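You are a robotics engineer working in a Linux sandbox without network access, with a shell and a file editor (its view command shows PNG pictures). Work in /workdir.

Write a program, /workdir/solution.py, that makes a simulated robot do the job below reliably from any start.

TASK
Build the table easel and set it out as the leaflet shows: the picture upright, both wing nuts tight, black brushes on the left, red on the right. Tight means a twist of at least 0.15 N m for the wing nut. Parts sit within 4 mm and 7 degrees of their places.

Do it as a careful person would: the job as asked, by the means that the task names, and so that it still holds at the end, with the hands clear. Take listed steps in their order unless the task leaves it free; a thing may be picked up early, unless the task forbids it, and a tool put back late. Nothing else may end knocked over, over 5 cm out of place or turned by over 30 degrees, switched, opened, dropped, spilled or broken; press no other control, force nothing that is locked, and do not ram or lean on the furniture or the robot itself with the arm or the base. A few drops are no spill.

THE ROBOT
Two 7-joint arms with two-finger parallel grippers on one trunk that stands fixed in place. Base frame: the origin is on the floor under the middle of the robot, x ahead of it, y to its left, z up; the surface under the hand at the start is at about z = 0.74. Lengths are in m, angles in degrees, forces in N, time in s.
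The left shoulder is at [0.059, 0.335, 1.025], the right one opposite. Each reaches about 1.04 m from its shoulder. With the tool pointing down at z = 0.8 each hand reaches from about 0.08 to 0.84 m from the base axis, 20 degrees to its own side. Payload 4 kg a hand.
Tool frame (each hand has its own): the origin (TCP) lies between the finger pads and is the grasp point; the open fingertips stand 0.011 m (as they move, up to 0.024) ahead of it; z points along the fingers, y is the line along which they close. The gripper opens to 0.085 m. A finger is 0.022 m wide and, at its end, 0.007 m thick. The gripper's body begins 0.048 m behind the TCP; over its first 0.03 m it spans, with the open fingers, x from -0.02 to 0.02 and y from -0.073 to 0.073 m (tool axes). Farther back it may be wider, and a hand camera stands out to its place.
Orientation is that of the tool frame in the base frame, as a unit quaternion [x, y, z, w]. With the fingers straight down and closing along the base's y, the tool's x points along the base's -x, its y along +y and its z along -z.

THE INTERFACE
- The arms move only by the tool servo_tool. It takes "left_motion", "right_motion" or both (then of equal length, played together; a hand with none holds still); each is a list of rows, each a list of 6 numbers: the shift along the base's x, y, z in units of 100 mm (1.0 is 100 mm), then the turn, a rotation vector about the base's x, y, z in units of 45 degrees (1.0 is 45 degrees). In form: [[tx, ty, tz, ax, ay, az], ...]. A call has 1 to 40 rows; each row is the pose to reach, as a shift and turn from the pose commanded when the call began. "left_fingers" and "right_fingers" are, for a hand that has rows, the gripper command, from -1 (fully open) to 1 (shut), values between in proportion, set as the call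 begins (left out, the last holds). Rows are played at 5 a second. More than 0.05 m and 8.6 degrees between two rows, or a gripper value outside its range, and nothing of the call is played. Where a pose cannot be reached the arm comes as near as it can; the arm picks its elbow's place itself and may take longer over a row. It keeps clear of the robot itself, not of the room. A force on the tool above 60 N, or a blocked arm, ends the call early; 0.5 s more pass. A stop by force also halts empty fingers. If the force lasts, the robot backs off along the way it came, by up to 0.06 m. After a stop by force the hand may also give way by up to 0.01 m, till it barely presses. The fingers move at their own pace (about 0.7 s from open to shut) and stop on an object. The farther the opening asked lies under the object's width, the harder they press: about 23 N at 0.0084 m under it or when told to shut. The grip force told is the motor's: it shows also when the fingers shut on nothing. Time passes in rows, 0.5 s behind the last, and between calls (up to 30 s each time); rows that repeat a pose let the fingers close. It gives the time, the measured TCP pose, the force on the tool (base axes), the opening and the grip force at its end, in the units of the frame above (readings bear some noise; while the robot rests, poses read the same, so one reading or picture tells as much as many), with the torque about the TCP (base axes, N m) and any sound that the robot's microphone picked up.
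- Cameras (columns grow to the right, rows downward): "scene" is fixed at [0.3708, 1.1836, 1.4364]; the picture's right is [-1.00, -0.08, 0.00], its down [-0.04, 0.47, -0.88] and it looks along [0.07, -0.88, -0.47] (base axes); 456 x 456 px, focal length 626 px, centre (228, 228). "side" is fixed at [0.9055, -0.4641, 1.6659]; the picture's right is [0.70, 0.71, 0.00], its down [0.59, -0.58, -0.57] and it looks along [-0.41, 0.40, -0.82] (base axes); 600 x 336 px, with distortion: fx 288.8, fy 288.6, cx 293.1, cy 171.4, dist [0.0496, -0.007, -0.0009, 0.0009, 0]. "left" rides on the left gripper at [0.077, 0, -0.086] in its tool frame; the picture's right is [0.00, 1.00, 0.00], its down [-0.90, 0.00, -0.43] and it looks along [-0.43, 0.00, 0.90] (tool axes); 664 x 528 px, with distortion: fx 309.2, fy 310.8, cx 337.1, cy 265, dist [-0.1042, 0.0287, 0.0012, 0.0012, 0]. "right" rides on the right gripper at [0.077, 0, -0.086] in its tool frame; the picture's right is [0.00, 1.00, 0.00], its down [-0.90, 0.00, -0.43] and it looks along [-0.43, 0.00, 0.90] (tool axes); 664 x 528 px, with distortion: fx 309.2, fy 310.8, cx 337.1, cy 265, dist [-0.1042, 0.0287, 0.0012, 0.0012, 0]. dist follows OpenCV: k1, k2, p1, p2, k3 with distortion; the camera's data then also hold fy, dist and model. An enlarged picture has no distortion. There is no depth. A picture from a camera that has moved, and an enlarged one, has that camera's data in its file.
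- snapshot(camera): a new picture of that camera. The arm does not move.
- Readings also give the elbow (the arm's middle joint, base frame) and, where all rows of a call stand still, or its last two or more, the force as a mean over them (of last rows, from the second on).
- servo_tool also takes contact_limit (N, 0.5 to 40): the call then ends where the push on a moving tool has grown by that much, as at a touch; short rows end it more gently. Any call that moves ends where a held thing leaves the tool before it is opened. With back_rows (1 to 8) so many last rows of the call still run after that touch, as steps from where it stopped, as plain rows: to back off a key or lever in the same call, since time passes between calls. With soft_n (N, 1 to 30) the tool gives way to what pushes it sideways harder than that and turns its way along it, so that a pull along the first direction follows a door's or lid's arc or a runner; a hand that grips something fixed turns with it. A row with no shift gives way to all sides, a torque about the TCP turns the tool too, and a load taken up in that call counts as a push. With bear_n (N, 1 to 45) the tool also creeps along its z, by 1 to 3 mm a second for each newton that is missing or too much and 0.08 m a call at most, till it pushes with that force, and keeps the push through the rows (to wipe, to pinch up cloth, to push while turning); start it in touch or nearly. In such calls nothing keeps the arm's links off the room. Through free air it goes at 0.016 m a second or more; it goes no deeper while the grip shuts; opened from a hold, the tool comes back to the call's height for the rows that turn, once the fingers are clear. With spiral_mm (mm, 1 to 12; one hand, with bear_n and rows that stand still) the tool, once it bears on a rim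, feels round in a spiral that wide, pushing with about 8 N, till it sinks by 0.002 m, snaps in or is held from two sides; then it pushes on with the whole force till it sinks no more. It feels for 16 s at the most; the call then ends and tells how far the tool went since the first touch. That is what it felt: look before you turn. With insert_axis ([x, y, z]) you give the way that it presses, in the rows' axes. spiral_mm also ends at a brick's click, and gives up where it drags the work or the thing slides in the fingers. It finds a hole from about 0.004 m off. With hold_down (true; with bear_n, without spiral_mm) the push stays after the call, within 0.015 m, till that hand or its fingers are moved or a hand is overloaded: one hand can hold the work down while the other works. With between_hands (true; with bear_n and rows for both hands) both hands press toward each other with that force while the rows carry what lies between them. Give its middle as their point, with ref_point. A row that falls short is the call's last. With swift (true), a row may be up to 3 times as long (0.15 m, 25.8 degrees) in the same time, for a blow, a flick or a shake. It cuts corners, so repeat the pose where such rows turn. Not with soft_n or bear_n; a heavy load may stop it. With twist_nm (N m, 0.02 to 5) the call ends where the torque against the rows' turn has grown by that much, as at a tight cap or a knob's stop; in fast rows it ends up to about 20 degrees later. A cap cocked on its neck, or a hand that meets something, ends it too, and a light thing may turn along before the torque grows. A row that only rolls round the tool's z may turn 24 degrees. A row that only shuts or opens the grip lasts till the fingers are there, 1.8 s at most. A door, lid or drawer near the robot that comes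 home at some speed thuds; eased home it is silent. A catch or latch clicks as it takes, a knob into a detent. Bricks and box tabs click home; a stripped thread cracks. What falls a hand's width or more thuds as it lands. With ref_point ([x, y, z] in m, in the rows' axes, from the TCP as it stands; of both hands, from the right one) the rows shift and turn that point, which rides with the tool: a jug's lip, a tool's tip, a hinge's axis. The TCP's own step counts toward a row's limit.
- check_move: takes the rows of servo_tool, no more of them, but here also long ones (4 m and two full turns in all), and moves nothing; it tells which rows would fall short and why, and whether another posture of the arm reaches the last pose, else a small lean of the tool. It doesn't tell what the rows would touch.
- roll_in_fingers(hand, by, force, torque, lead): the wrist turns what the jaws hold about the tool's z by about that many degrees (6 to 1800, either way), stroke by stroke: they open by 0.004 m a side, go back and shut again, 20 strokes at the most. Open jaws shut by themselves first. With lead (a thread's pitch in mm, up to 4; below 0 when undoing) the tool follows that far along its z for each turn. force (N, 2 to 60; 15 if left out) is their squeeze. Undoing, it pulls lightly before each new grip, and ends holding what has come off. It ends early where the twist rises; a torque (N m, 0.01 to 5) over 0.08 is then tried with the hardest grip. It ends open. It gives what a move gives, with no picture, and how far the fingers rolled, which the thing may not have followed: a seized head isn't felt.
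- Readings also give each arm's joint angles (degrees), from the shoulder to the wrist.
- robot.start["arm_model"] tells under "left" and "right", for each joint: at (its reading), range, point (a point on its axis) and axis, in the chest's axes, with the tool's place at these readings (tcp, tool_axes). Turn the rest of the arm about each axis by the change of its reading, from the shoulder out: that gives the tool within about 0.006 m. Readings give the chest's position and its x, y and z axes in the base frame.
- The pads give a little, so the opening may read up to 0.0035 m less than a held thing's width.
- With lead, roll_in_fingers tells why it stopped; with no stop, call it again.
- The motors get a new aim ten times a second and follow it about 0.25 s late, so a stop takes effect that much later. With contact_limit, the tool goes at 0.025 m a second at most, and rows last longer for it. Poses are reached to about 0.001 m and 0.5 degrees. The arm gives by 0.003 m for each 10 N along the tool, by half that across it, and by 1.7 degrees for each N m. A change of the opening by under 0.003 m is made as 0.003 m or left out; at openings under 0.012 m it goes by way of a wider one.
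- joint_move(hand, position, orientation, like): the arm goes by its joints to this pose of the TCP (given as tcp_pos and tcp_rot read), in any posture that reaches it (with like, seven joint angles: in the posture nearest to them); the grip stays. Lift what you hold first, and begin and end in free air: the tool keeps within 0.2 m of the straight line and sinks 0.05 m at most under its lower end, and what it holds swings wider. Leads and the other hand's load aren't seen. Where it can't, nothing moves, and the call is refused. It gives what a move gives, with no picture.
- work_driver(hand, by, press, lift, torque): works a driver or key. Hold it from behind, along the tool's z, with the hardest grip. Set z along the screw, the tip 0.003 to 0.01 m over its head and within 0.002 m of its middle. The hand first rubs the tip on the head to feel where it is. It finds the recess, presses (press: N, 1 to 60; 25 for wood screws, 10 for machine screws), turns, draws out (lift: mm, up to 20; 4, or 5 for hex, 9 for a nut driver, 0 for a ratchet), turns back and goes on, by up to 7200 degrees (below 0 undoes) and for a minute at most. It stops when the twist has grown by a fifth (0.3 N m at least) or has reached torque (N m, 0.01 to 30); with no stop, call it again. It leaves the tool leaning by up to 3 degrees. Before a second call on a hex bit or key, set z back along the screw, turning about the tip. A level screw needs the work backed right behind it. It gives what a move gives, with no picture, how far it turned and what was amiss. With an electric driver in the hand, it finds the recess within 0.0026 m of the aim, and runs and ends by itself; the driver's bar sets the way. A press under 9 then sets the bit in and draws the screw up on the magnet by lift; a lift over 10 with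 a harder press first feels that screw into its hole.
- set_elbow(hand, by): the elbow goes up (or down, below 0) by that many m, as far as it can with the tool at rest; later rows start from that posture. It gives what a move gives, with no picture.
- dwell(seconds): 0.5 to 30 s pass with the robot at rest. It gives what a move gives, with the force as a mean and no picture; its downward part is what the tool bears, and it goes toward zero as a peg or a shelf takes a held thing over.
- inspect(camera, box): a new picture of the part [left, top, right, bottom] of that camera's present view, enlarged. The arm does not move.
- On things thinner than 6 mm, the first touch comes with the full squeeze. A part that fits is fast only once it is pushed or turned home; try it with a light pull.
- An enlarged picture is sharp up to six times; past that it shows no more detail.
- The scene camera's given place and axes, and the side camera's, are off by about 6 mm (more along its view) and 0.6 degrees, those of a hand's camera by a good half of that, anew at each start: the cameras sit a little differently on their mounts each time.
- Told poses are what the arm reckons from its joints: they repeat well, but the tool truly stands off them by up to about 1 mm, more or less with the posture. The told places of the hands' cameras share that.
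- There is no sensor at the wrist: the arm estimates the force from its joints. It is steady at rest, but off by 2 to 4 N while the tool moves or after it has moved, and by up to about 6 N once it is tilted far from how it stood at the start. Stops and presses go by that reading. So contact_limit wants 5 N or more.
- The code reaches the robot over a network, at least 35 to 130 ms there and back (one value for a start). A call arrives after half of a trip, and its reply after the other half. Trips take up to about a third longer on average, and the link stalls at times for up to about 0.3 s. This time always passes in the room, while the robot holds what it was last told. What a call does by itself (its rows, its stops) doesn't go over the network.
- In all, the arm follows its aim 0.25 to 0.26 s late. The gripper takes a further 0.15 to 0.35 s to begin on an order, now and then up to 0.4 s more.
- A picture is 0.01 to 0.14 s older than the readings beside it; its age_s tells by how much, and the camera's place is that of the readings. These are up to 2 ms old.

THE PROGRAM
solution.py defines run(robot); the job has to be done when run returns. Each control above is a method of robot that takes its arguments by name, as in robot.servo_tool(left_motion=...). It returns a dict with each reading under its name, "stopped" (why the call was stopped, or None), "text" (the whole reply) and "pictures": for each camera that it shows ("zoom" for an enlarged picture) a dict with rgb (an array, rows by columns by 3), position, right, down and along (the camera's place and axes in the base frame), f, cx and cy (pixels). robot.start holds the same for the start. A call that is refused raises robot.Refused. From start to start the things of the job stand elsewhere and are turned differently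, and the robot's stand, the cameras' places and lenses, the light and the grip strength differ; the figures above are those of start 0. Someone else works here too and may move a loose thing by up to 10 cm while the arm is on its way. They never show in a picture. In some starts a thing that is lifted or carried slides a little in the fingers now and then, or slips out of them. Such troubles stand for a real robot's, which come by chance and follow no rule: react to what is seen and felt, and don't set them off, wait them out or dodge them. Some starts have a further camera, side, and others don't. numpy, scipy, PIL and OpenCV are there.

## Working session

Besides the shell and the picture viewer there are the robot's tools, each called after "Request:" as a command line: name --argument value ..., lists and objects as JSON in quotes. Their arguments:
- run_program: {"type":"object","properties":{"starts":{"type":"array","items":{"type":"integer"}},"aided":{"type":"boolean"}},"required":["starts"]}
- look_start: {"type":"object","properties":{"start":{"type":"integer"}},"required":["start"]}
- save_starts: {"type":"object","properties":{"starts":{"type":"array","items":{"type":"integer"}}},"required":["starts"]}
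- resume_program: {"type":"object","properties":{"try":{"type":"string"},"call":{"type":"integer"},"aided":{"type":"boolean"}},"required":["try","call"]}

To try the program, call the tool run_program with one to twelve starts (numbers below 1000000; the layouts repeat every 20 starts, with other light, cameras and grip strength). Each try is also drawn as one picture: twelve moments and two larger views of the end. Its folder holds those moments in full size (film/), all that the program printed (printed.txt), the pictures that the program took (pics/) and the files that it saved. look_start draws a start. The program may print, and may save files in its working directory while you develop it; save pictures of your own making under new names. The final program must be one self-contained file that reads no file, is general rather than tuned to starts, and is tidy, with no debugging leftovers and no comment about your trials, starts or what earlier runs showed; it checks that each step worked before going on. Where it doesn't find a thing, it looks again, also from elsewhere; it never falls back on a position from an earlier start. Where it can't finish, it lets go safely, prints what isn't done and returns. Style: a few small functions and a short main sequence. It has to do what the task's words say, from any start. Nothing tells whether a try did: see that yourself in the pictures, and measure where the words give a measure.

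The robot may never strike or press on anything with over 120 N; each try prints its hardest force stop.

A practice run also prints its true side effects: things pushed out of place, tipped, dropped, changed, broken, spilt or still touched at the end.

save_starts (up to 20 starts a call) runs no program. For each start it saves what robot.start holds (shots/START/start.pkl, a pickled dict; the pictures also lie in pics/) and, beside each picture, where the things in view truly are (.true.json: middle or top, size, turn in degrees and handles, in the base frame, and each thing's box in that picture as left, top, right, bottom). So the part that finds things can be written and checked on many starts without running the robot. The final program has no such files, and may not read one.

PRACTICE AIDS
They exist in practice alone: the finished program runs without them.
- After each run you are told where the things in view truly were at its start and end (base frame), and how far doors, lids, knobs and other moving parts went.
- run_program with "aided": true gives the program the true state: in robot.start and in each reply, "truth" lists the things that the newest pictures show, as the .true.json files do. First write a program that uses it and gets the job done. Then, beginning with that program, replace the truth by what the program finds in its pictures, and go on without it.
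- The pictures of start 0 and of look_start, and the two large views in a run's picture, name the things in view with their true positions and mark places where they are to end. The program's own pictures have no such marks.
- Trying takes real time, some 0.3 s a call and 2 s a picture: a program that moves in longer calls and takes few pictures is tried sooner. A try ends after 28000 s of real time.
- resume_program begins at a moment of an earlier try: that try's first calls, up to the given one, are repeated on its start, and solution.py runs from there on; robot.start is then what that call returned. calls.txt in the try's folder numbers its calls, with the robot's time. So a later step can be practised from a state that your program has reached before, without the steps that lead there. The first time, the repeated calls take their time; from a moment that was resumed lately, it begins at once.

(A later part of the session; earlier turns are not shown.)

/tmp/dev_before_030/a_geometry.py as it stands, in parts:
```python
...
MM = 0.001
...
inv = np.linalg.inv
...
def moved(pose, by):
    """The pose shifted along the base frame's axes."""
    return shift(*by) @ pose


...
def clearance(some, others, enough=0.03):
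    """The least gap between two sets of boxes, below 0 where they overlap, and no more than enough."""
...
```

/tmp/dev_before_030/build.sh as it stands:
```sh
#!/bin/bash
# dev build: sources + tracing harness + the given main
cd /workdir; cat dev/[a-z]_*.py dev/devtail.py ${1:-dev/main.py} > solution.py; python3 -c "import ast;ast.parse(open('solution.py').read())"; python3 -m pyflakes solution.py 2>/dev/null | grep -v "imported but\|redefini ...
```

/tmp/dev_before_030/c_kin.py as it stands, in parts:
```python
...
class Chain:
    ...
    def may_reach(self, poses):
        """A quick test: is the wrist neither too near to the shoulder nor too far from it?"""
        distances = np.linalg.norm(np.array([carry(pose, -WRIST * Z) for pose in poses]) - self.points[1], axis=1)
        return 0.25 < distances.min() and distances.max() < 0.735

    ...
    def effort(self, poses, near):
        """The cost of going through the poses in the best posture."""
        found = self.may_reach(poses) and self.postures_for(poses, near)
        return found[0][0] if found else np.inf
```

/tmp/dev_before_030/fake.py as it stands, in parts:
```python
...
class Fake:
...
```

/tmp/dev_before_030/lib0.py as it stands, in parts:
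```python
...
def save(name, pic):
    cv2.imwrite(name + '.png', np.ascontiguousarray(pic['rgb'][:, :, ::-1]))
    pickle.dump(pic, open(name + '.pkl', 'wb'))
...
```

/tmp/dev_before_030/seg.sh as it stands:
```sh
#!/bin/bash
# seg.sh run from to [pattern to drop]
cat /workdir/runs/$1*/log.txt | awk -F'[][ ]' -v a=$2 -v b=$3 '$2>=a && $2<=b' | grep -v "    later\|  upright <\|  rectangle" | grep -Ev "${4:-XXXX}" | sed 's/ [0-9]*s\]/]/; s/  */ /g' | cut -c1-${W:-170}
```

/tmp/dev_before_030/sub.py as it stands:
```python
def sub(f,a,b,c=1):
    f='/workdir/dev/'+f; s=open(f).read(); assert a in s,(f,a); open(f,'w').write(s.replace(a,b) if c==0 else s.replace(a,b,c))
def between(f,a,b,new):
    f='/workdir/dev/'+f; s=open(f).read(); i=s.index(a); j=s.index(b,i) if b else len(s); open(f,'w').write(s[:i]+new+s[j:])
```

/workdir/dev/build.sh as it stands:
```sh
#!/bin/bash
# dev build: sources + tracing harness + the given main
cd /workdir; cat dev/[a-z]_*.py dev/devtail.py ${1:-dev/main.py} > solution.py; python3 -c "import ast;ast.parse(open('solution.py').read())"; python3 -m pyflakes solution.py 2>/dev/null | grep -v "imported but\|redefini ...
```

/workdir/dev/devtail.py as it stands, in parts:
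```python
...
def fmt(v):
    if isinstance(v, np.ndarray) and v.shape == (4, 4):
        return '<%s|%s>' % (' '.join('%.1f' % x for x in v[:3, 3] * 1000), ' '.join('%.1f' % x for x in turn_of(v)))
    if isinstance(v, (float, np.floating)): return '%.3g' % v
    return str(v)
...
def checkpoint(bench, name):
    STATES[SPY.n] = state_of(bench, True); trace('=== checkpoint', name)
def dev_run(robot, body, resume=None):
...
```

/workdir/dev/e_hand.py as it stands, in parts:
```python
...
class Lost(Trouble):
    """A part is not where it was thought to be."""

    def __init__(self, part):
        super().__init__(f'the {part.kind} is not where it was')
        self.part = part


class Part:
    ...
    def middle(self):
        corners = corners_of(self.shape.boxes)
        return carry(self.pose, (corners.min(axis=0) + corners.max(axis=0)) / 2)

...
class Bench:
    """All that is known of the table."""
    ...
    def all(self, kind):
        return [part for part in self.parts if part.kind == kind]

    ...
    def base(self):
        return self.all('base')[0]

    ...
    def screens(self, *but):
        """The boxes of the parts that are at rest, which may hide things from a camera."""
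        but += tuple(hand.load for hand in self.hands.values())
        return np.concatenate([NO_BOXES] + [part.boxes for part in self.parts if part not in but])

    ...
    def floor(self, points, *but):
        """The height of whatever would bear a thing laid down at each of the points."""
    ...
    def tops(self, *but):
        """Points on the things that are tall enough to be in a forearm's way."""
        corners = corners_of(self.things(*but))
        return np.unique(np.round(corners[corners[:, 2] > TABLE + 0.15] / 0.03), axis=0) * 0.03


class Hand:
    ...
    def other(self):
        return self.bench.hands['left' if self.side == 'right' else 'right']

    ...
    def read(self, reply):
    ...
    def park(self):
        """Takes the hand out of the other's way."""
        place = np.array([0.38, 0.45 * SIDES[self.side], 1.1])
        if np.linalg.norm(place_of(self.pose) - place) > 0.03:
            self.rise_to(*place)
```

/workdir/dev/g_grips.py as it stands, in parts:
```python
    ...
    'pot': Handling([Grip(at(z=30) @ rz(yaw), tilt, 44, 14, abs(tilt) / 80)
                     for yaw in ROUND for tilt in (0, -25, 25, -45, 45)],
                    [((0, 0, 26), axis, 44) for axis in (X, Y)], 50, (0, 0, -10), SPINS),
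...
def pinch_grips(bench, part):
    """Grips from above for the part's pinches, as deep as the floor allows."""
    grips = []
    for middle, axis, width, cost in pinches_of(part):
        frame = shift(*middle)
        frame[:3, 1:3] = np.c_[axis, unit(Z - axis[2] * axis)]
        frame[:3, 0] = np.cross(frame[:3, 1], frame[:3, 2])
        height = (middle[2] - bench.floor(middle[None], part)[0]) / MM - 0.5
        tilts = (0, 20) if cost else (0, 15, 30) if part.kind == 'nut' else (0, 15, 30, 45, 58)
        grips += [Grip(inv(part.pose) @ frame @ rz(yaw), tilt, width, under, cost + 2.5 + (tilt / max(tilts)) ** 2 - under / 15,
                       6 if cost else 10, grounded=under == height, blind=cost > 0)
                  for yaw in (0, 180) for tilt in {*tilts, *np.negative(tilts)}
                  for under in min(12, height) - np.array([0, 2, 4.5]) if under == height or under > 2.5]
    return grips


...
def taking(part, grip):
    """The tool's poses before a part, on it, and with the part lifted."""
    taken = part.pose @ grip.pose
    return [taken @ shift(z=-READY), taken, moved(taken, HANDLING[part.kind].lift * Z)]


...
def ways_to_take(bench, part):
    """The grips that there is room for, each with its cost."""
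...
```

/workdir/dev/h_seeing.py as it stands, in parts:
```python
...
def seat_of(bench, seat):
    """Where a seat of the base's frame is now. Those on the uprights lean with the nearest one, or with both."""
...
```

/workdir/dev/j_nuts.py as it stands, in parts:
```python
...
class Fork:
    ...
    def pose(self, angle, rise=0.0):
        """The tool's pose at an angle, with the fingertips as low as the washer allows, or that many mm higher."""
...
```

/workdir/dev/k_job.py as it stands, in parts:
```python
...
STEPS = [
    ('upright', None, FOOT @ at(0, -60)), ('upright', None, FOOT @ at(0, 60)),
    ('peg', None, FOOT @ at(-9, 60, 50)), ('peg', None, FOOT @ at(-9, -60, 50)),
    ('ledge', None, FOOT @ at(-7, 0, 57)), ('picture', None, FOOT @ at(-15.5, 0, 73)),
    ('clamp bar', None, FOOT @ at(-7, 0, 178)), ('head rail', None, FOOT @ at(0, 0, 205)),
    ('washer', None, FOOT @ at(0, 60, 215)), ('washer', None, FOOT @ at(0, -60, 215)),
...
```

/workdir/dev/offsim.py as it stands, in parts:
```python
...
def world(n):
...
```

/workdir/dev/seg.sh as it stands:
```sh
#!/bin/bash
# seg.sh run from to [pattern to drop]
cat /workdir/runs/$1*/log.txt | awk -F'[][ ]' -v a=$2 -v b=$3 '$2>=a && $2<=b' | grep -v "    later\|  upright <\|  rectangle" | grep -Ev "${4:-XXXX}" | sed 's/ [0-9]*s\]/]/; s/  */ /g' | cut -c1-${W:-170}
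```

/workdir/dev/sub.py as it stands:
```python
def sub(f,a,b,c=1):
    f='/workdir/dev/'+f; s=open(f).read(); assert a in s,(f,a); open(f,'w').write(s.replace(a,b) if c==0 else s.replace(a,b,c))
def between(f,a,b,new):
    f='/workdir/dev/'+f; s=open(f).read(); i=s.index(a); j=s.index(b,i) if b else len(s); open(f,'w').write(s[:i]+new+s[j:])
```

```bash
cd /workdir; cat > /tmp/dp.py <<'EOF'
import sys; N=[int(a) for a in sys.argv[2:]]; KIND=sys.argv[1]; sys.argv=['x','lib']
exec(open('/workdir/dev/offsim.py').read())
for n in N:
    R=Fake(n); b=Bench(R); b.parts,b.clutter=world(n); OUT=[]
    for h in b.hands.values(): h.park()
    for kind,colour,seat in STEPS:
        if kind==KIND: break
        p=[p for p in b.all(kind) if p.seat is None and p.colour==colour][0]; p.pose=seat_of(b,seat); p.seat=seat; p.fast=True
    for p in b.all(KIND):
        w=ways_to_take(b,p); ok={}
        for h in b.hands.values():
            h.chain.avoid,h.chain.tops=h.other.chain.column,b.tops(p)
            r=[g for c,g in w if h.chain.may_reach(taking(p,g))]
            ok[h.side]=(len(r),sum(np.isfinite(h.chain.effort(taking(p,g),h.joints)) for g in r[:40]))
        print(n,'base',fmt(b.base.pose)[:22],'part in base',fmt(inv(b.base.pose)@p.pose),'at',p.pose[:3,3],'grips',len(w),ok,'clear %.0f'%(1000*clearance(moved(p.pose,.003*Z)@p.shape.boxes,b.screens(p))))
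EOF
timeout 500 python3 /tmp/dp.py pot 0 1 2 3 4 5 6 7 8 9 10 11 12 13 14 15 16 17 18 19 2>&1 | sed 's/np.int64//g; s/part in base//; s/|[^>]*>//' | cut -c1-150; timeout 500 python3 /tmp/dp.py 'clamp bar' 1 5 6 17 | sed 's/np.int64//g' | cut -c1-220
```

```text
0 base <531.0 49.0 740.0 at [ 0.36 -0.31  0.74] grips 153 {'right': (120, (38)), 'left': (88, (38))} clear 7
0 base <531.0 49.0 740.0 at [ 0.73 -0.36  0.74] grips 95 {'right': (51, (40)), 'left': (0, 0)} clear 26
1 base <499.0 53.0 740.0 at [ 0.49 -0.47  0.74] grips 154 {'right': (138, (37)), 'left': (15, (15))} clear 30
1 base <499.0 53.0 740.0 at [ 0.69 -0.4   0.74] grips 131 {'right': (89, (40)), 'left': (0, 0)} clear 30
2 base <610.0 -90.0 740.0 at [ 0.41 -0.38  0.74] grips 149 {'right': (124, (40)), 'left': (46, (35))} clear 3
2 base <610.0 -90.0 740.0 at [ 0.79 -0.44  0.74] grips 109 {'right': (0, 0), 'left': (0, 0)} clear 30
3 base <477.0 -24.0 740.0 at [ 0.28 -0.16  0.74] grips 151 {'right': (93, (39)), 'left': (131, (37))} clear 30
3 base <477.0 -24.0 740.0 at [ 0.65 -0.3   0.74] grips 110 {'right': (79, (35)), 'left': (11, (0))} clear 30
4 base <505.0 -90.0 740.0 at [ 0.35 -0.19  0.74] grips 142 {'right': (115, (40)), 'left': (113, (38))} clear 30
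4 base <505.0 -90.0 740.0 at [ 0.68 -0.21  0.74] grips 109 {'right': (73, (35)), 'left': (17, (11))} clear 30
5 base <461.0 -4.0 740.0 at [ 0.48 -0.54  0.74] grips 154 {'right': (144, (37)), 'left': (0, 0)} clear 30
5 base <461.0 -4.0 740.0 at [ 0.63 -0.31  0.74] grips 48 {'right': (21, (21)), 'left': (0, 0)} clear 23
6 base <515.0 -38.0 740.0 at [ 0.5  -0.52  0.74] grips 150 {'right': (140, (37)), 'left': (0, 0)} clear 30
6 base <515.0 -38.0 740.0 at [ 0.69 -0.45  0.74] grips 118 {'right': (68, (40)), 'left': (0, 0)} clear 30
7 base <487.0 -46.0 740.0 at [ 0.66 -0.12  0.74] grips 91 {'right': (44, (40)), 'left': (25, (25))} clear 30
7 base <487.0 -46.0 740.0 at [0.78 0.01 0.74] grips 140 {'right': (30, (30)), 'left': (32, (32))} clear 30
8 base <465.0 117.0 740.0 at [ 0.28 -0.01  0.74] grips 143 {'right': (128, (39)), 'left': (128, (40))} clear 30
8 base <465.0 117.0 740.0 at [ 0.3  -0.39  0.74] grips 156 {'right': (111, (39)), 'left': (56, (34))} clear 30
9 base <604.0 15.0 740.0 at [ 0.44 -0.08  0.74] grips 142 {'right': (138, (39)), 'left': (127, (40))} clear 30
9 base <604.0 15.0 740.0 at [ 0.65 -0.5   0.74] grips 150 {'right': (116, (38)), 'left': (0, 0)} clear 30
10 base <531.0 27.0 740.0 at [ 0.38 -0.1   0.74] grips 142 {'right': (127, (40)), 'left': (127, (40))} clear 30
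10 base <531.0 27.0 740.0 at [ 0.74 -0.3   0.74] grips 109 {'right': (54, (40)), 'left': (0, 0)} clear 30
11 base <489.0 -42.0 740.0 at [ 0.67 -0.12  0.74] grips 106 {'right': (59, (40)), 'left': (25, (25))} clear 30
11 base <489.0 -42.0 740.0 at [ 0.72 -0.43  0.74] grips 128 {'right': (76, (40)), 'left': (0, 0)} clear 30
12 base <382.0 -93.0 740.0 at [ 0.6  -0.43  0.74] grips 121 {'right': (98, (40)), 'left': (0, 0)} clear 30
12 base <382.0 -93.0 740.0 at [ 0.7  -0.09  0.74] grips 141 {'right': (83, (40)), 'left': (47, (40))} clear 30
13 base <414.0 -43.0 740.0 at [ 0.47 -0.48  0.74] grips 91 {'right': (78, (38)), 'left': (2, (2))} clear 4
13 base <414.0 -43.0 740.0 at [ 0.7  -0.54  0.74] grips 155 {'right': (97, (40)), 'left': (0, 0)} clear 30
14 base <471.0 124.0 740.0 at [0.3  0.05 0.74] grips 141 {'right': (132, (38)), 'left': (122, (39))} clear 30
14 base <471.0 124.0 740.0 at [ 0.56 -0.35  0.74] grips 111 {'right': (87, (40)), 'left': (3, (3))} clear 29
15 base <397.0 -35.0 740.0 at [ 0.22 -0.51  0.74] grips 156 {'right': (70, (40)), 'left': (25, (21))} clear 30
15 base <397.0 -35.0 740.0 at [ 0.58 -0.29  0.74] grips 60 {'right': (45, (40)), 'left': (8, (0))} clear 27
16 base <404.0 -36.0 740.0 at [ 0.28 -0.36  0.75] grips 151 {'right': (79, (40)), 'left': (67, (32))} clear 3
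16 base <404.0 -36.0 740.0 at [ 0.55 -0.5   0.74] grips 124 {'right': (106, (38)), 'left': (0, 0)} clear 29
17 base <575.0 6.0 740.0 at [ 0.75 -0.1   0.74] grips 84 {'right': (3, (3)), 'left': (11, (9))} clear 30
17 base <575.0 6.0 740.0 at [ 0.79 -0.33  0.74] grips 65 {'right': (0, 0), 'left': (0, 0)} clear 30
18 base <566.0 -37.0 740.0 at [ 0.72 -0.27  0.74] grips 91 {'right': (51, (40)), 'left': (0, 0)} clear 30
18 base <566.0 -37.0 740.0 at [ 0.77 -0.38  0.74] grips 128 {'right': (51, (39)), 'left': (0, 0)} clear 30
19 base <419.0 -47.0 740.0 at [ 0.58 -0.42  0.74] grips 74 {'right': (59, (38)), 'left': (0, 0)} clear 28
19 base <419.0 -47.0 740.0 at [ 0.59 -0.27  0.74] grips 106 {'right': (91, (36)), 'left': (19, (8))} clear 30
1 base <499.0 53.0 740.0|0.0  part in base <304.9 298.8 3.7|13.9 0.4 -176.5> at [0.77 0.38 0.74] grips 0 {'right': (0, 0), 'left': (0, 0)} clear 30
5 base <461.0 -4.0 740.0|0.0  part in base <269.8 127.7 3.7|-11.6 3.3 147.6> at [0.73 0.12 0.74] grips 0 {'right': (0, 0), 'left': (0, 0)} clear 30
6 base <515.0 -38.0 740.0|0.0 part in base <176.2 305.4 8.7|1.0 9.0 -13.0> at [0.65 0.29 0.75] grips 4 {'right': (0, 0), 'left': (2, (2))} clear -2
17 base <575.0 6.0 740.0|0.0 0 part in base <351.0 287.0 3.7|-1.3 8.9 16.0> at [0.93 0.29 0.74] grips 0 {'right': (0, 0), 'left': (0, 0)} clear 30
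```

```bash
cd /workdir; ls shots/17/pics; python3 - <<'EOF'
import json,glob
for n in (1,5,6,17):
  for f in glob.glob(f'/workdir/shots/{n}/pics/*.true.json'):
    for t in json.load(open(f))['things']:
        if 'clamp' in t['name']: print(n,f[-20:],t)
EOF
```

```text
000_left.json
000_left.png
000_left.true.json
000_right.json
000_right.png
000_right.true.json
000_scene.json
000_scene.png
000_scene.true.json
000_side.json
000_side.png
000_side.true.json
1 s/000_side.true.json {'name': 'easel clamp bar', 'centre': [0.771, 0.382, 0.747], 'size': [0.17, 0.048, 0.021], 'yaw': 99.0, 'tilt': 9, 'foot_top_z': [0.733, 0.761], 'box': [155, 40, 180, 60]}
1 /000_scene.true.json {'name': 'easel clamp bar', 'centre': [0.771, 0.382, 0.747], 'size': [0.17, 0.048, 0.021], 'yaw': 99.0, 'tilt': 9, 'foot_top_z': [0.733, 0.761], 'box': [28, 256, 99, 301]}
1 /000_right.true.json {'name': 'easel clamp bar', 'centre': [0.771, 0.382, 0.747], 'size': [0.17, 0.048, 0.021], 'yaw': 99.0, 'tilt': 9, 'foot_top_z': [0.733, 0.761], 'box': [653, 365, 679, 393]}
1 s/000_left.true.json {'name': 'easel clamp bar', 'centre': [0.771, 0.382, 0.747], 'size': [0.17, 0.048, 0.021], 'yaw': 99.0, 'tilt': 9, 'foot_top_z': [0.733, 0.761], 'box': [439, 361, 541, 403]}
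5 s/000_side.true.json {'name': 'easel clamp bar', 'centre': [0.733, 0.119, 0.747], 'size': [0.17, 0.048, 0.021], 'yaw': 57.0, 'tilt': 9, 'foot_top_z': [0.733, 0.761], 'box': [309, 89, 332, 122]}
5 /000_scene.true.json {'name': 'easel clamp bar', 'centre': [0.733, 0.119, 0.747], 'size': [0.17, 0.048, 0.021], 'yaw': 57.0, 'tilt': 9, 'foot_top_z': [0.733, 0.761], 'box': [12, 239, 111, 294]}
5 /000_right.true.json {'name': 'easel clamp bar', 'centre': [0.733, 0.119, 0.747], 'size': [0.17, 0.048, 0.021], 'yaw': 57.0, 'tilt': 9, 'foot_top_z': [0.733, 0.761], 'box': [532, 317, 617, 384]}
5 s/000_left.true.json {'name': 'easel clamp bar', 'centre': [0.733, 0.119, 0.747], 'size': [0.17, 0.048, 0.021], 'yaw': 57.0, 'tilt': 9, 'foot_top_z': [0.733, 0.761], 'box': [347, 370, 446, 434]}
6 s/000_side.true.json {'name': 'easel clamp bar', 'centre': [0.647, 0.289, 0.752], 'size': [0.17, 0.048, 0.021], 'yaw': -95.0, 'tilt': 22, 'foot_top_z': [0.734, 0.771], 'box': [253, 256, 289, 316]}
6 /000_scene.true.json {'name': 'easel clamp bar', 'centre': [0.647, 0.289, 0.752], 'size': [0.17, 0.048, 0.021], 'yaw': -95.0, 'tilt': 22, 'foot_top_z': [0.734, 0.771], 'box': [48, 281, 113, 321]}
6 /000_right.true.json {'name': 'easel clamp bar', 'centre': [0.647, 0.289, 0.752], 'size': [0.17, 0.048, 0.021], 'yaw': -95.0, 'tilt': 22, 'foot_top_z': [0.734, 0.771]}
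6 s/000_left.true.json {'name': 'easel clamp bar', 'centre': [0.647, 0.289, 0.752], 'size': [0.17, 0.048, 0.021], 'yaw': -95.0, 'tilt': 22, 'foot_top_z': [0.734, 0.771], 'box': [499, 322, 578, 353]}
17 s/000_side.true.json {'name': 'easel clamp bar', 'centre': [0.926, 0.293, 0.747], 'size': [0.17, 0.048, 0.021], 'yaw': -74.0, 'tilt': 9, 'foot_top_z': [0.733, 0.761], 'box': [311, 79, 344, 107]}
17 /000_scene.true.json {'name': 'easel clamp bar', 'centre': [0.926, 0.293, 0.747], 'size': [0.17, 0.048, 0.021], 'yaw': -74.0, 'tilt': 9, 'foot_top_z': [0.733, 0.761], 'box': [35, 254, 92, 303]}
17 /000_right.true.json {'name': 'easel clamp bar', 'centre': [0.926, 0.293, 0.747], 'size': [0.17, 0.048, 0.021], 'yaw': -74.0, 'tilt': 9, 'foot_top_z': [0.733, 0.761], 'box': [609, 390, 648, 416]}
17 s/000_left.true.json {'name': 'easel clamp bar', 'centre': [0.926, 0.293, 0.747], 'size': [0.17, 0.048, 0.021], 'yaw': -74.0, 'tilt': 9, 'foot_top_z': [0.733, 0.761], 'box': [372, 414, 461, 453]}
```

```bash
cd /workdir; ls -d runs/*start17* runs/*start37* 2>/dev/null; python3 - <<'EOF'
from PIL import Image
a=Image.open('/workdir/shots/17/pics/000_left.png').convert('RGB'); b=Image.open('/workdir/shots/17/pics/000_side.png').convert('RGB').crop((200,20,460,220)).resize((686,528))
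c=Image.new('RGB',(1350,528)); c.paste(a,(0,0)); c.paste(b,(664,0)); c.resize((1100,430)).save('/tmp/a.png')
EOF
```

```text
runs/022_start17
```

View /tmp/a.png

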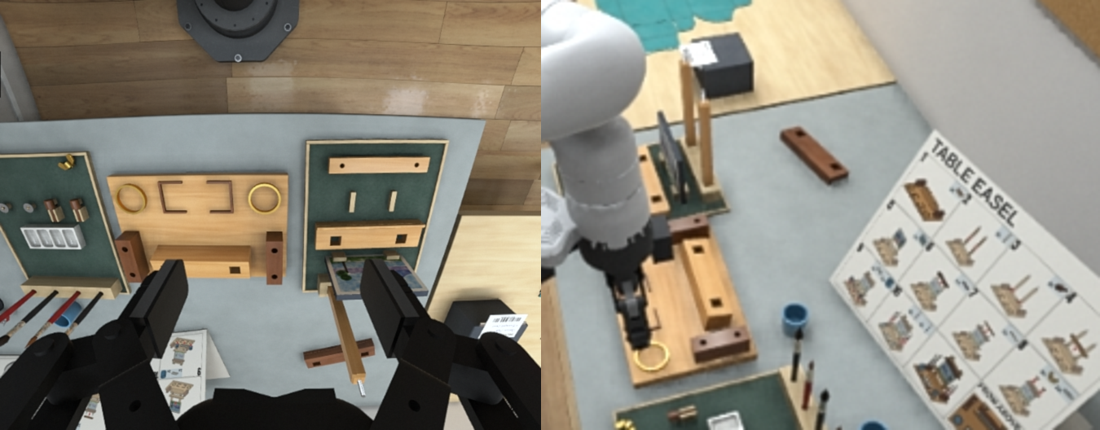

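```bash
cd /workdir; python3 - <<'EOF'
exec(open('/workdir/dev/sub.py').read())
sub('g_grips.py', "height = (middle[2] - bench.floor(middle[None], part)[0]) / MM - 0.5\n", "height = (middle[2] - bench.floor(middle[None], part)[0]) / MM - 0.5 - abs(axis[2]) * (width / 2 + 12.5)\n")
sub('g_grips.py', "for tilt in (0, -25, 25, -45, 45)],", "for tilt in (0, -13, 13, -28, 28, -45, 45)],")
EOF
dev/build.sh; timeout 500 python3 /tmp/dp.py pot 2 17 2>&1 | sed 's/np.int64//g; s/part in base//; s/|[^>]*>//' | cut -c1-150; timeout 500 python3 /tmp/dp.py 'clamp bar' 1 5 6 17 | sed 's/np.int64//g' | cut -c1-220
```

```text
2 base <610.0 -90.0 740.0 at [ 0.41 -0.38  0.74] grips 173 {'right': (148, (40)), 'left': (50, (38))} clear 3
2 base <610.0 -90.0 740.0 at [ 0.79 -0.44  0.74] grips 126 {'right': (3, (3)), 'left': (0, 0)} clear 30
17 base <575.0 6.0 740.0 at [ 0.75 -0.1   0.74] grips 98 {'right': (7, (7)), 'left': (11, (9))} clear 30
17 base <575.0 6.0 740.0 at [ 0.79 -0.33  0.74] grips 73 {'right': (1, (1)), 'left': (0, 0)} clear 30
1 base <499.0 53.0 740.0|0.0  part in base <304.9 298.8 3.7|13.9 0.4 -176.5> at [0.77 0.38 0.74] grips 48 {'right': (0, 0), 'left': (40, (40))} clear 30
5 base <461.0 -4.0 740.0|0.0  part in base <269.8 127.7 3.7|-11.6 3.3 147.6> at [0.73 0.12 0.74] grips 39 {'right': (10, (8)), 'left': (28, (26))} clear 30
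6 base <515.0 -38.0 740.0|0.0 part in base <176.2 305.4 8.7|1.0 9.0 -13.0> at [0.65 0.29 0.75] grips 4 {'right': (0, 0), 'left': (2, (2))} clear -2
17 base <575.0 6.0 740.0|0.0 0 part in base <351.0 287.0 3.7|-1.3 8.9 16.0> at [0.93 0.29 0.74] grips 48 {'right': (0, 0), 'left': (0, 0)} clear 30
```

Request:
run_program --starts '[32,34,38,41]'

```text
start 32: the program ran to its end; ended at 2354 s after 1399 calls; force stops 0; side effects: none; picture: runs/030_start32/film.png
truly, at the start (base frame, m): easel base middle [0.382, -0.093, 0.77], turned -95.0 degrees; easel upright middle [0.505, 0.26, 0.859], turned -89.0 degrees; ledge peg middle [0.317, -0.314, 0.761], turned -92.0 degrees; steel washer middle [0.31, -0.414, 0.756], turned -92.0 degrees; blue water pot middle [0.599, -0.435, 0.761], turned 174.0 degrees; easel upright middle [0.507, 0.14, 0.859], turned -89.0 degrees; ledge peg middle [0.316, -0.364, 0.761], turned -92.0 degrees; steel washer middle [0.309, -0.463, 0.756], turned -92.0 degrees; blue water pot middle [0.699, -0.085, 0.761], turned -24.0 degrees; easel ledge middle [0.398, 0.198, 0.757], turned -89.0 degrees; painted landscape block middle [0.453, 0.199, 0.798], turned -89.0 degrees; easel clamp bar middle [0.333, 0.197, 0.758], turned -89.0 degrees; easel head rail middle [0.27, 0.196, 0.758], turned -89.0 degrees; four well china palette middle [0.372, -0.39, 0.754], turned -92.0 degrees; black mop paintbrush middle [0.491, -0.319, 0.83], turned -92.0 degrees; black mop paintbrush middle [0.488, -0.419, 0.83], turned -92.0 degrees
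truly, at the end (base frame, m): easel base middle [0.383, -0.093, 0.77], turned -95.0 degrees; easel upright middle [0.452, -0.158, 0.875], turned -95.0 degrees; ledge peg middle [0.445, -0.038, 0.815], turned -95.0 degrees; steel washer middle [0.474, -0.16, 0.976], turned -90.0 degrees; blue water pot middle [0.331, 0.024, 0.781], turned 169.0 degrees; easel upright middle [0.462, -0.04, 0.875], turned -95.0 degrees; ledge peg middle [0.435, -0.157, 0.815], turned -92.0 degrees; steel washer middle [0.485, -0.041, 0.976], turned -88.0 degrees; blue water pot middle [0.311, -0.199, 0.781], turned -77.0 degrees; easel ledge middle [0.442, -0.098, 0.833], turned -95.0 degrees; painted landscape block middle [0.445, -0.099, 0.891], turned -95.0 degrees; easel clamp bar middle [0.465, -0.099, 0.944], turned -95.0 degrees; easel head rail middle [0.478, -0.101, 0.97], turned -95.0 degrees; four well china palette middle [0.319, -0.087, 0.768], turned -95.0 degrees; black mop paintbrush middle [0.468, 0.027, 0.844], turned -108.0 degrees; black mop paintbrush middle [0.418, 0.062, 0.746], turned -97.0 degrees
Stopped: no way to move the brush is within reach ['brush']
[1399 2354s] real 3.47e+03 cpu 395

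start 34: the program ran to its end; ended at 1048 s after 611 calls; force stops 0; side effects: none; picture: runs/030_start34/film.png
truly, at the start (base frame, m): easel base middle [0.471, 0.124, 0.77], turned -90.0 degrees; easel upright middle [0.557, 0.476, 0.859], turned -94.0 degrees; ledge peg middle [0.384, -0.115, 0.761], turned -90.0 degrees; steel washer middle [0.38, -0.215, 0.756], turned -90.0 degrees; blue water pot middle [0.297, 0.047, 0.761], turned -109.0 degrees; easel upright middle [0.548, 0.357, 0.859], turned -94.0 degrees; ledge peg middle [0.384, -0.165, 0.761], turned -90.0 degrees; steel washer middle [0.38, -0.265, 0.756], turned -90.0 degrees; blue water pot middle [0.557, -0.354, 0.761], turned 128.0 degrees; easel ledge middle [0.445, 0.425, 0.757], turned -94.0 degrees; painted landscape block middle [0.5, 0.421, 0.798], turned -94.0 degrees; easel clamp bar middle [0.38, 0.43, 0.758], turned -94.0 degrees; easel head rail middle [0.317, 0.435, 0.758], turned -94.0 degrees; four well china palette middle [0.441, -0.19, 0.754], turned -90.0 degrees; black mop paintbrush middle [0.558, -0.115, 0.83], turned -90.0 degrees; black mop paintbrush middle [0.558, -0.215, 0.83], turned -90.0 degrees
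truly, at the end (base frame, m): easel base middle [0.474, 0.123, 0.77], turned -89.0 degrees; easel upright middle [0.548, 0.184, 0.875], turned -89.0 degrees; ledge peg middle [0.531, 0.184, 0.815], turned -96.0 degrees; steel washer middle [0.572, 0.065, 0.976], turned -113.0 degrees; blue water pot middle [0.297, 0.047, 0.761], turned -109.0 degrees; easel upright middle [0.549, 0.064, 0.875], turned -89.0 degrees; ledge peg middle [0.532, 0.063, 0.815], turned -94.0 degrees; steel washer middle [0.569, 0.184, 0.976], turned -107.0 degrees; blue water pot middle [0.557, -0.354, 0.761], turned 128.0 degrees; easel ledge middle [0.533, 0.123, 0.834], turned -89.0 degrees; painted landscape block middle [0.537, 0.121, 0.891], turned -89.0 degrees; easel clamp bar middle [0.557, 0.125, 0.944], turned -89.0 degrees; easel head rail middle [0.57, 0.125, 0.97], turned -89.0 degrees; four well china palette middle [0.441, -0.189, 0.754], turned -90.0 degrees; black mop paintbrush middle [0.558, -0.114, 0.83], turned -90.0 degrees; black mop paintbrush middle [0.558, -0.214, 0.83], turned -90.0 degrees
Stopped: no way to move the nut is within reach ['nut']
[611 1048s] real 1.42e+03 cpu 340

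start 38: the program ran to its end; ended at 2651 s after 1662 calls; force stops 0; side effects: none; picture: runs/030_start38/film.png
truly, at the start (base frame, m): easel base middle [0.566, -0.037, 0.77], turned -85.0 degrees; easel upright middle [0.646, 0.333, 0.859], turned -92.0 degrees; ledge peg middle [0.458, -0.27, 0.761], turned -90.0 degrees; steel washer middle [0.453, -0.37, 0.756], turned -90.0 degrees; blue water pot middle [0.77, -0.377, 0.761], turned -39.0 degrees; easel upright middle [0.643, 0.213, 0.859], turned -92.0 degrees; ledge peg middle [0.457, -0.32, 0.761], turned -90.0 degrees; steel washer middle [0.453, -0.42, 0.756], turned -90.0 degrees; blue water pot middle [0.719, -0.269, 0.761], turned 110.0 degrees; easel ledge middle [0.537, 0.276, 0.757], turned -92.0 degrees; painted landscape block middle [0.592, 0.275, 0.798], turned -92.0 degrees; easel clamp bar middle [0.472, 0.278, 0.758], turned -92.0 degrees; easel head rail middle [0.409, 0.28, 0.758], turned -92.0 degrees; four well china palette middle [0.514, -0.346, 0.754], turned -90.0 degrees; black mop paintbrush middle [0.632, -0.271, 0.83], turned -90.0 degrees; black mop paintbrush middle [0.631, -0.371, 0.83], turned -90.0 degrees
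truly, at the end (base frame, m): easel base middle [0.574, -0.039, 0.77], turned -86.0 degrees; easel upright middle [0.644, 0.026, 0.875], turned -86.0 degrees; ledge peg middle [0.627, 0.025, 0.815], turned -92.0 degrees; steel washer middle [0.674, -0.091, 0.976], turned -125.0 degrees; blue water pot middle [0.52, -0.155, 0.781], turned -35.0 degrees; easel upright middle [0.652, -0.093, 0.875], turned -86.0 degrees; ledge peg middle [0.635, -0.095, 0.815], turned -92.0 degrees; steel washer middle [0.666, 0.028, 0.976], turned -115.0 degrees; blue water pot middle [0.504, 0.069, 0.781], turned 99.0 degrees; easel ledge middle [0.633, -0.035, 0.833], turned -86.0 degrees; painted landscape block middle [0.636, -0.035, 0.891], turned -86.0 degrees; easel clamp bar middle [0.656, -0.033, 0.944], turned -86.0 degrees; easel head rail middle [0.669, -0.032, 0.97], turned -86.0 degrees; four well china palette middle [0.51, -0.043, 0.768], turned -86.0 degrees; black mop paintbrush middle [0.639, 0.096, 0.844], turned -57.0 degrees; black mop paintbrush middle [0.59, 0.06, 0.786], turned -94.0 degrees
Stopped: no way to move the brush is within reach ['brush']
[1662 2650s] real 3.84e+03 cpu 446

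start 41: the program ran to its end; ended at 2176 s after 1395 calls; force stops 0; side effects: none; picture: runs/030_start41/film.png
truly, at the start (base frame, m): easel base middle [0.499, 0.053, 0.77], turned -84.0 degrees; easel upright middle [0.585, 0.43, 0.859], turned -86.0 degrees; ledge peg middle [0.438, -0.167, 0.761], turned -91.0 degrees; steel washer middle [0.433, -0.267, 0.756], turned -91.0 degrees; blue water pot middle [0.492, -0.468, 0.761], turned 73.0 degrees; easel upright middle [0.593, 0.31, 0.859], turned -86.0 degrees; ledge peg middle [0.438, -0.217, 0.761], turned -91.0 degrees; steel washer middle [0.433, -0.317, 0.756], turned -91.0 degrees; blue water pot middle [0.687, -0.4, 0.761], turned -116.0 degrees; easel ledge middle [0.481, 0.362, 0.757], turned -86.0 degrees; painted landscape block middle [0.536, 0.366, 0.798], turned -86.0 degrees; easel clamp bar middle [0.771, 0.382, 0.747], turned 99.0 degrees; easel head rail middle [0.353, 0.353, 0.758], turned -86.0 degrees; four well china palette middle [0.495, -0.242, 0.754], turned -91.0 degrees; black mop paintbrush middle [0.612, -0.168, 0.83], turned -91.0 degrees; black mop paintbrush middle [0.611, -0.268, 0.83], turned -91.0 degrees
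truly, at the end (base frame, m): easel base middle [0.5, 0.053, 0.77], turned -84.0 degrees; easel upright middle [0.568, 0.12, 0.875], turned -83.0 degrees; ledge peg middle [0.551, 0.119, 0.815], turned -102.0 degrees; steel washer middle [0.603, 0.004, 0.976], turned -114.0 degrees; blue water pot middle [0.426, 0.157, 0.781], turned 80.0 degrees; easel upright middle [0.581, 0.002, 0.875], turned -84.0 degrees; ledge peg middle [0.564, 0.0, 0.815], turned -89.0 degrees; steel washer middle [0.59, 0.122, 0.976], turned -113.0 degrees; blue water pot middle [0.451, -0.065, 0.781], turned -125.0 degrees; easel ledge middle [0.559, 0.059, 0.833], turned -84.0 degrees; painted landscape block middle [0.563, 0.058, 0.891], turned -84.0 degrees; easel clamp bar middle [0.582, 0.062, 0.944], turned -84.0 degrees; easel head rail middle [0.595, 0.063, 0.97], turned -84.0 degrees; four well china palette middle [0.437, 0.045, 0.768], turned -84.0 degrees; black mop paintbrush middle [0.557, 0.188, 0.844], turned -54.0 degrees; black mop paintbrush middle [0.507, 0.185, 0.844], turned -68.0 degrees
Stopped: no way to move the picture is within reach ['picture']
[1395 2176s] real 3.28e+03 cpu 277
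```

```bash
cd /workdir; for r in 32 34 38 41; do echo "== $r"; grep -E "checkpoint done|TROUBLE|STOPPED|SLID|EXC|peck [1-9]|set down" runs/030_start$r/log.txt | sed 's/ [0-9]*s\]/]/; s/=== checkpoint //; s/TROUBLE/T/; s/is not where it was/LOST/; s/no way to move the .* is within reach/NOWAY/; s/\[//; s/\]//' | awk '{k=$0; sub(/^[0-9]* /,"",k); if(k!=p) printf "%s; ", $0; p=k}' | cut -c1-1800; echo; done
```

```text
== 32
103 done upright; 204 done peg; 205 T peg the arm fell short; 268 done peg; 269 T ledge the arm fell short; 315 done ledge; 343 done picture; 389 done clamp bar; 419 peck 1; 427 peck 2; 440 peck 3; 448 peck 4; 455 peck 5; 469 peck 6; 479 done head rail; 509 done washer; 544 peck 1; 549 peck 2; 568 peck 3; 573 done washer; 590 SLID; 596 set down nut; 817 done nut; 843 set down nut; 869 T nut the nut LOST; 895 set down nut; 1124 done nut; 1158 done palette; 1196 done pot; 1277 done brush; 1293 SLID; 1323 T brush the brush stuck on its way; 1374 T brush the brush LOST; 1398 T brush NOWAY; 1398 STOPPED NOWAY; 

== 34
74 done upright; 172 done peg; 173 T peg the arm fell short; 242 T peg the peg LOST; 254 done peg; 292 done ledge; 321 done picture; 350 done clamp bar; 381 done head rail; 412 done washer; 443 peck 1; 448 peck 2; 453 done washer; 478 T nut the nut LOST; 581 set down nut; 584 T nut the nut LOST; 610 T nut NOWAY; 610 STOPPED NOWAY; 

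== 38
90 done upright; 188 done peg; 189 T peg the arm fell short; 259 done peg; 262 T ledge the arm fell short; 298 done ledge; 326 done picture; 357 done clamp bar; 389 done head rail; 420 done washer; 468 SLID; 476 set down nut; 479 T nut the nut LOST; 505 SLID; 511 set down nut; 541 peck 1; 723 done nut; 739 SLID; 750 set down nut; 1020 done nut; 1023 T palette the palette LOST; 1071 done palette; 1109 done pot; 1184 done brush; 1202 SLID; 1214 peck 1; 1220 peck 2; 1232 peck 3; 1237 peck 4; 1243 peck 5; 1256 peck 6; 1262 peck 7; 1269 peck 8; 1283 peck 9; 1288 peck 10; 1294 peck 11; 1305 peck 12; 1310 peck 13; 1317 peck 14; 1328 peck 15; 1334 peck 16; 1340 peck 17; 1345 T brush the brush did not enter its seat; 1365 peck 1; 1372 peck 2; 1386 peck 3; 1392 peck 4; 1399 peck 5; 1410 peck 6; 1415 peck 7; 1420 peck 8; 1433 peck 9; 1451 T brush the brush LOST; 1661 T brush NOWAY; 1661 STOPPED NOWAY; 

== 41
93 done upright; 126 peck 1; 134 done upright; 202 done peg; 203 T peg the arm fell short; 268 done peg; 307 done ledge; 338 done picture; 366 SLID; 389 done clamp bar; 419 peck 1; 428 done head rail; 460 done washer; 520 T nut the nut LOST; 563 set down nut; 791 done nut; 813 set down nut; 1010 done nut; 1042 done palette; 1074 done pot; 1140 done brush; 1155 SLID; 1176 done brush; 1226 SLID; 1240 peck 1; 1248 peck 2; 1261 peck 3; 1269 peck 4; 1277 peck 5; 1291 peck 6; 1296 peck 7; 1304 peck 8; 1306 SLID; 1315 peck 9; 1321 peck 10; 1327 peck 11; 1342 peck 12; 1350 peck 13; 1354 SLID; 1358 peck 14; 1373 peck 15; 1383 done brush; 1386 done pot; 1394 done picture; 1394 T picture NOWAY; 1394 STOPPED NOWAY; 
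```

```bash
cd /workdir; W=150 dev/seg.sh 030_start32 1196 1300 "creep|group|  \* " | head -70
```

```text
[1196] seated pot <0.3 0.0 0.4|-0.1 -0.4 -0.0> 0.898
[1196] === checkpoint done pot
[1206] recognise pot <698.0 -86.0 740.0|0.0 0.0 0.0> <697.6 -87.4 739.9|-0.3 0.0 15.0> 0.955 0.619 [0.96 0.96 0.96 0.25 0.19 0.28]
[1206] plan pot 1.95 13 right <-1.1 1.9 39.6|84.2 145.9 -9.6> <0.0 0.0 0.0|0.0 0.0 -30.0>
[1220] gripped 43.2 44 [-0.8 1.3 1.6]
[1222] held pot <0.3 -0.1 0.3|0.1 -0.1 -0.0> 0.82
[1228] held pot <0.3 -0.0 0.4|0.1 -0.1 -0.0> 0.84
[1230] === checkpoint hover pot
[1232] held pot <0.7 -0.0 0.4|0.1 -0.4 -0.0> 0.81
[1233] aside [-46.55 0.01 -1.53]
[1237] lined <0.5 0.2 1.1|-0.1 -0.0 0.1>
[1238] peck 0
[1240] feed 0.991 <0.0 -0.1 1.0|-0.1 0.1 -0.3>
[1241] held pot <0.8 -0.0 0.4|0.1 -0.3 -0.0> 0.913
[1243] feed 1.36 <0.2 -0.1 1.4|-0.0 -0.3 0.2>
[1246] seated pot <-0.1 -0.4 0.3|-0.4 0.1 0.0> 0.903
[1246] === checkpoint done pot
[1246] plan brush 1.85 7 right <-8.1 4.7 109.3|38.0 141.7 -11.6> <0.0 0.0 0.0|0.0 0.0 0.0>
[1246] plan brush 4.88 4 right <9.3 0.0 109.3|172.1 0.0 -52.6> <0.0 0.0 0.0|0.0 0.0 150.0>
[1253] gripped 11.7 10.4 [-2.1 -0.7 3.2]
[1255] held brush <-1.2 -0.1 -0.5|0.1 -1.1 -0.1> 0.949
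[1257] held brush <-1.1 -0.1 -0.3|-0.0 -1.1 0.0> 0.915
[1259] === checkpoint hover brush
[1261] held brush <-0.4 -0.1 -0.2|0.1 -0.4 -0.1> 0.932
[1262] aside [ -6.52 44.97 -10.22]
[1266] lined <-0.0 0.6 -0.5|-0.0 0.0 -0.1>
[1267] peck 0
[1268] feed 24 <-0.7 -0.5 24.0|-0.2 0.2 -0.0>
[1269] held brush <-0.1 -0.1 0.1|0.1 -0.1 -0.0> 0.979
[1270] feed 3.9 <0.1 0.5 3.9|0.3 0.1 0.0>
[1271] held brush <0.0 -0.1 -0.0|0.1 0.0 -0.1> 0.947
[1274] feed 1.92 <-0.5 0.3 1.9|0.1 0.2 0.0>
[1277] seated brush <-0.5 -0.1 0.0|-0.4 -0.5 -0.0> 0.972
[1277] === checkpoint done brush
[1277] plan brush 4.76 4 right <9.3 0.0 109.3|172.1 0.0 -52.6> <0.0 0.0 0.0|0.0 0.0 150.0>
[1285] gripped 11.7 10.4 [-0.8 4. -0.2]
[1287] held brush <-1.0 0.0 0.2|0.1 -1.0 -0.1> 0.933
[1289] held brush <0.7 -0.0 -0.4|0.1 -1.7 -0.0> 0.95
[1291] === checkpoint hover brush
[1293] held brush <5.3 0.1 7.6|-0.0 -5.7 0.0> 0.983
[1293] SLID
[1294] aside [ -6.44 44.97 -10.27]
[1298] lined <0.1 -0.5 0.3|0.0 0.0 0.0>
[1299] peck 0
[1300] feed 24.9 <-0.3 0.1 24.9|0.0 0.1 -0.0>
```

```bash
cd /workdir; grep -h "short" runs/030_start3[24]/log.txt | cut -c1-330 | head -6; W=200 dev/seg.sh 030_start41 1383 1395
```

```text
[205 366s] short <380.0 -450.0 1100.0|96.1 152.2 -0.0> <375.5 -449.1 1079.8|-95.4 -151.8 -0.4> [-11.    4.1  11.3  96.1  -1.2  80.5 138.3] None
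[205 366s] TROUBLE peg the arm fell short
[269 452s] short <380.0 -450.0 1100.0|89.5 156.2 -0.0> <374.9 -449.9 1080.9|-88.7 -155.9 1.0> [-12.4   4.2   9.   95.8  -0.2  80.7 142.2] None
[269 452s] TROUBLE ledge the arm fell short
[173 264s] short <380.0 450.0 1100.0|160.2 82.0 -0.0> <374.3 450.0 1077.1|-160.3 -81.7 1.5> [ -5.8   4.   16.5  96.8  -1.   80.1 -31.5] None
[173 264s] TROUBLE peg the arm fell short
[1383] group base 20 inf <0.5 0.1 0.2|-0.1 0.2 -0.1> 0.83
[1383] group upright 12 inf <-0.0 0.1 -0.0|-0.1 -0.0 -0.2> 0.626
[1383] seated brush <0.0 -0.0 -0.0|0.0 0.0 0.0> 1
[1383] === checkpoint done brush
[1384] group base 20 inf <0.1 -0.0 0.2|-0.1 0.2 -0.0> 0.822
[1384] group upright 12 inf <-0.0 0.0 -0.0|-0.0 0.0 -0.1> 0.623
[1384] seated brush <-0.2 0.2 0.0|-0.3 0.0 -0.0> 1
[1384] === checkpoint done brush
[1385] group base 20 inf <0.0 0.0 0.2|-0.1 0.2 -0.0> 0.84
[1385] group upright 12 inf <-0.0 0.1 -0.0|-0.0 0.0 -0.1> 0.667
[1385] seated brush <-0.1 -0.0 0.0|-0.1 -0.1 -0.0> 1
[1385] === checkpoint done brush
[1386] group base 20 inf <-0.0 -0.1 0.3|-0.1 0.2 -0.0> 0.865
[1386] group upright 12 inf <-0.0 0.0 0.0|-0.0 0.0 -0.1> 0.693
[1386] seated pot <0.3 0.0 0.7|-0.1 -0.1 -0.0> 0.976
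[1386] === checkpoint done pot
[1387] group base 20 inf <0.0 -0.0 0.2|-0.1 0.2 0.0> 0.86
[1387] group upright 12 inf <-0.0 -0.0 0.0|-0.0 0.0 -0.0> 0.693
[1387] seated picture <-0.1 -0.8 -0.0|0.3 -0.0 -0.0> 0.714
[1394] group base 20 inf <-0.3 0.1 -0.4|-0.0 0.2 -0.2> 0.673
[1394] group base 20 inf <-0.0 0.0 -0.0|-0.0 0.0 -0.0> 0.682
[1394] group upright 12 inf <-0.1 0.2 0.0|0.1 0.0 0.1> 0.673
[1394] seated2 picture <0.7 -1.5 5.4|0.1 -0.6 0.0> 0.971
[1394] === checkpoint done picture
[1394] plan picture inf 0
[1394] plan picture inf 0
[1394] TROUBLE picture no way to move the picture is within reach
[1394] === checkpoint trouble
[1394] plan picture inf 0
[1394] plan picture inf 0
[1394] TROUBLE picture no way to move the picture is within reach
[1394] === checkpoint trouble
[1394] plan picture inf 0
[1394] plan picture inf 0
[1394] TROUBLE picture no way to move the picture is within reach
[1394] === checkpoint trouble
[1394] plan picture inf 0
[1394] plan picture inf 0
[1394] TROUBLE picture no way to move the picture is within reach
[1394] === checkpoint trouble
[1394] plan picture inf 0
[1394] plan picture inf 0
[1394] TROUBLE picture no way to move the picture is within reach
[1394] === checkpoint trouble
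[1394] plan picture inf 0
[1394] plan picture inf 0
[1394] TROUBLE picture no way to move the picture is within reach
[1394] === checkpoint trouble
[1394] plan picture inf 0
[1394] plan picture inf 0
[1394] TROUBLE picture no way to move the picture is within reach
[1394] === checkpoint trouble
[1394] plan picture inf 0
[1394] plan picture inf 0
[1394] TROUBLE picture no way to move the picture is within reach
[1394] === checkpoint trouble
[1394] plan picture inf 0
[1394] plan picture inf 0
[1394] TROUBLE picture no way to move the picture is within reach
[1394] === checkpoint trouble
[1394] plan picture inf 0
[1394] plan picture inf 0
[1394] TROUBLE picture no way to move the picture is within reach
[1394] === checkpoint trouble
[1394] plan picture inf 0
[1394] plan picture inf 0
[1394] TROUBLE picture no way to move the picture is within reach
[1394] === checkpoint trouble
[1394] plan picture inf 0
[1394] plan picture inf 0
[1394] TROUBLE picture no way to move the picture is within reach
[1394] === checkpoint trouble
[1394] plan picture inf 0
[1394] plan picture inf 0
[1394] TROUBLE picture no way to move the picture is within reach
[1394] === checkpoint trouble
[1394] plan picture inf 0
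[1394] plan picture inf 0
[1394] TROUBLE picture no way to move the picture is within reach
[1394] === checkpoint trouble
[1394] plan picture inf 0
[1394] plan picture inf 0
[1394] TROUBLE picture no way to move the picture is within reach
[1394] === checkpoint trouble
[1394] plan picture inf 0
[1394] plan picture inf 0
[1394] TROUBLE picture no way to move the picture is within reach
[1394] === checkpoint trouble
[1394] plan picture inf 0
[1394] plan picture inf 0
[1394] TROUBLE picture no way to move the picture is within reach
[1394] === checkpoint trouble
[1394] plan picture inf 0
[1394] plan picture inf 0
[1394] TROUBLE picture no way to move the picture is within reach
[1394] === checkpoint trouble
[1394] plan picture inf 0
[1394] plan picture inf 0
[1394] TROUBLE picture no way to move the picture is within reach
[1394] === checkpoint trouble
[1394] plan picture inf 0
[1394] plan picture inf 0
[1394] TROUBLE picture no way to move the picture is within reach
[1394] === checkpoint trouble
[1394] plan picture inf 0
[1394] plan picture inf 0
[1394] TROUBLE picture no way to move the picture is within reach
[1394] === checkpoint trouble
[1394] plan picture inf 0
[1394] plan picture inf 0
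[1394] TROUBLE picture no way to move the picture is within reach
[1394] === checkpoint trouble
[1394] plan picture inf 0
[1394] plan picture inf 0
[1394] TROUBLE picture no way to move the picture is within reach
[1394] === checkpoint trouble
[1394] plan picture inf 0
[1394] plan picture inf 0
[1394] TROUBLE picture no way to move the picture is within reach
[1394] === checkpoint trouble
[1394] plan picture inf 0
[1394] plan picture inf 0
[1394] TROUBLE picture no way to move the picture is within reach
[1394] === checkpoint trouble
[1394] plan picture inf 0
[1394] plan picture inf 0
[1394] TROUBLE picture no way to move the picture is within reach
[1394] === checkpoint trouble
[1394] plan picture inf 0
[1394] plan picture inf 0
[1394] TROUBLE picture no way to move the picture is within reach
[1394] === checkpoint trouble
[1394] plan picture inf 0
[1394] plan picture inf 0
[1394] TROUBLE picture no way to move the picture is within reach
[1394] === checkpoint trouble
[1394] plan picture inf 0
[1394] plan picture inf 0
[1394] TROUBLE picture no way to move the picture is within reach
[1394] === checkpoint trouble
[1394] STOPPED no way to move the picture is within reach
[1395] real 3.28e+03 cpu 277
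```

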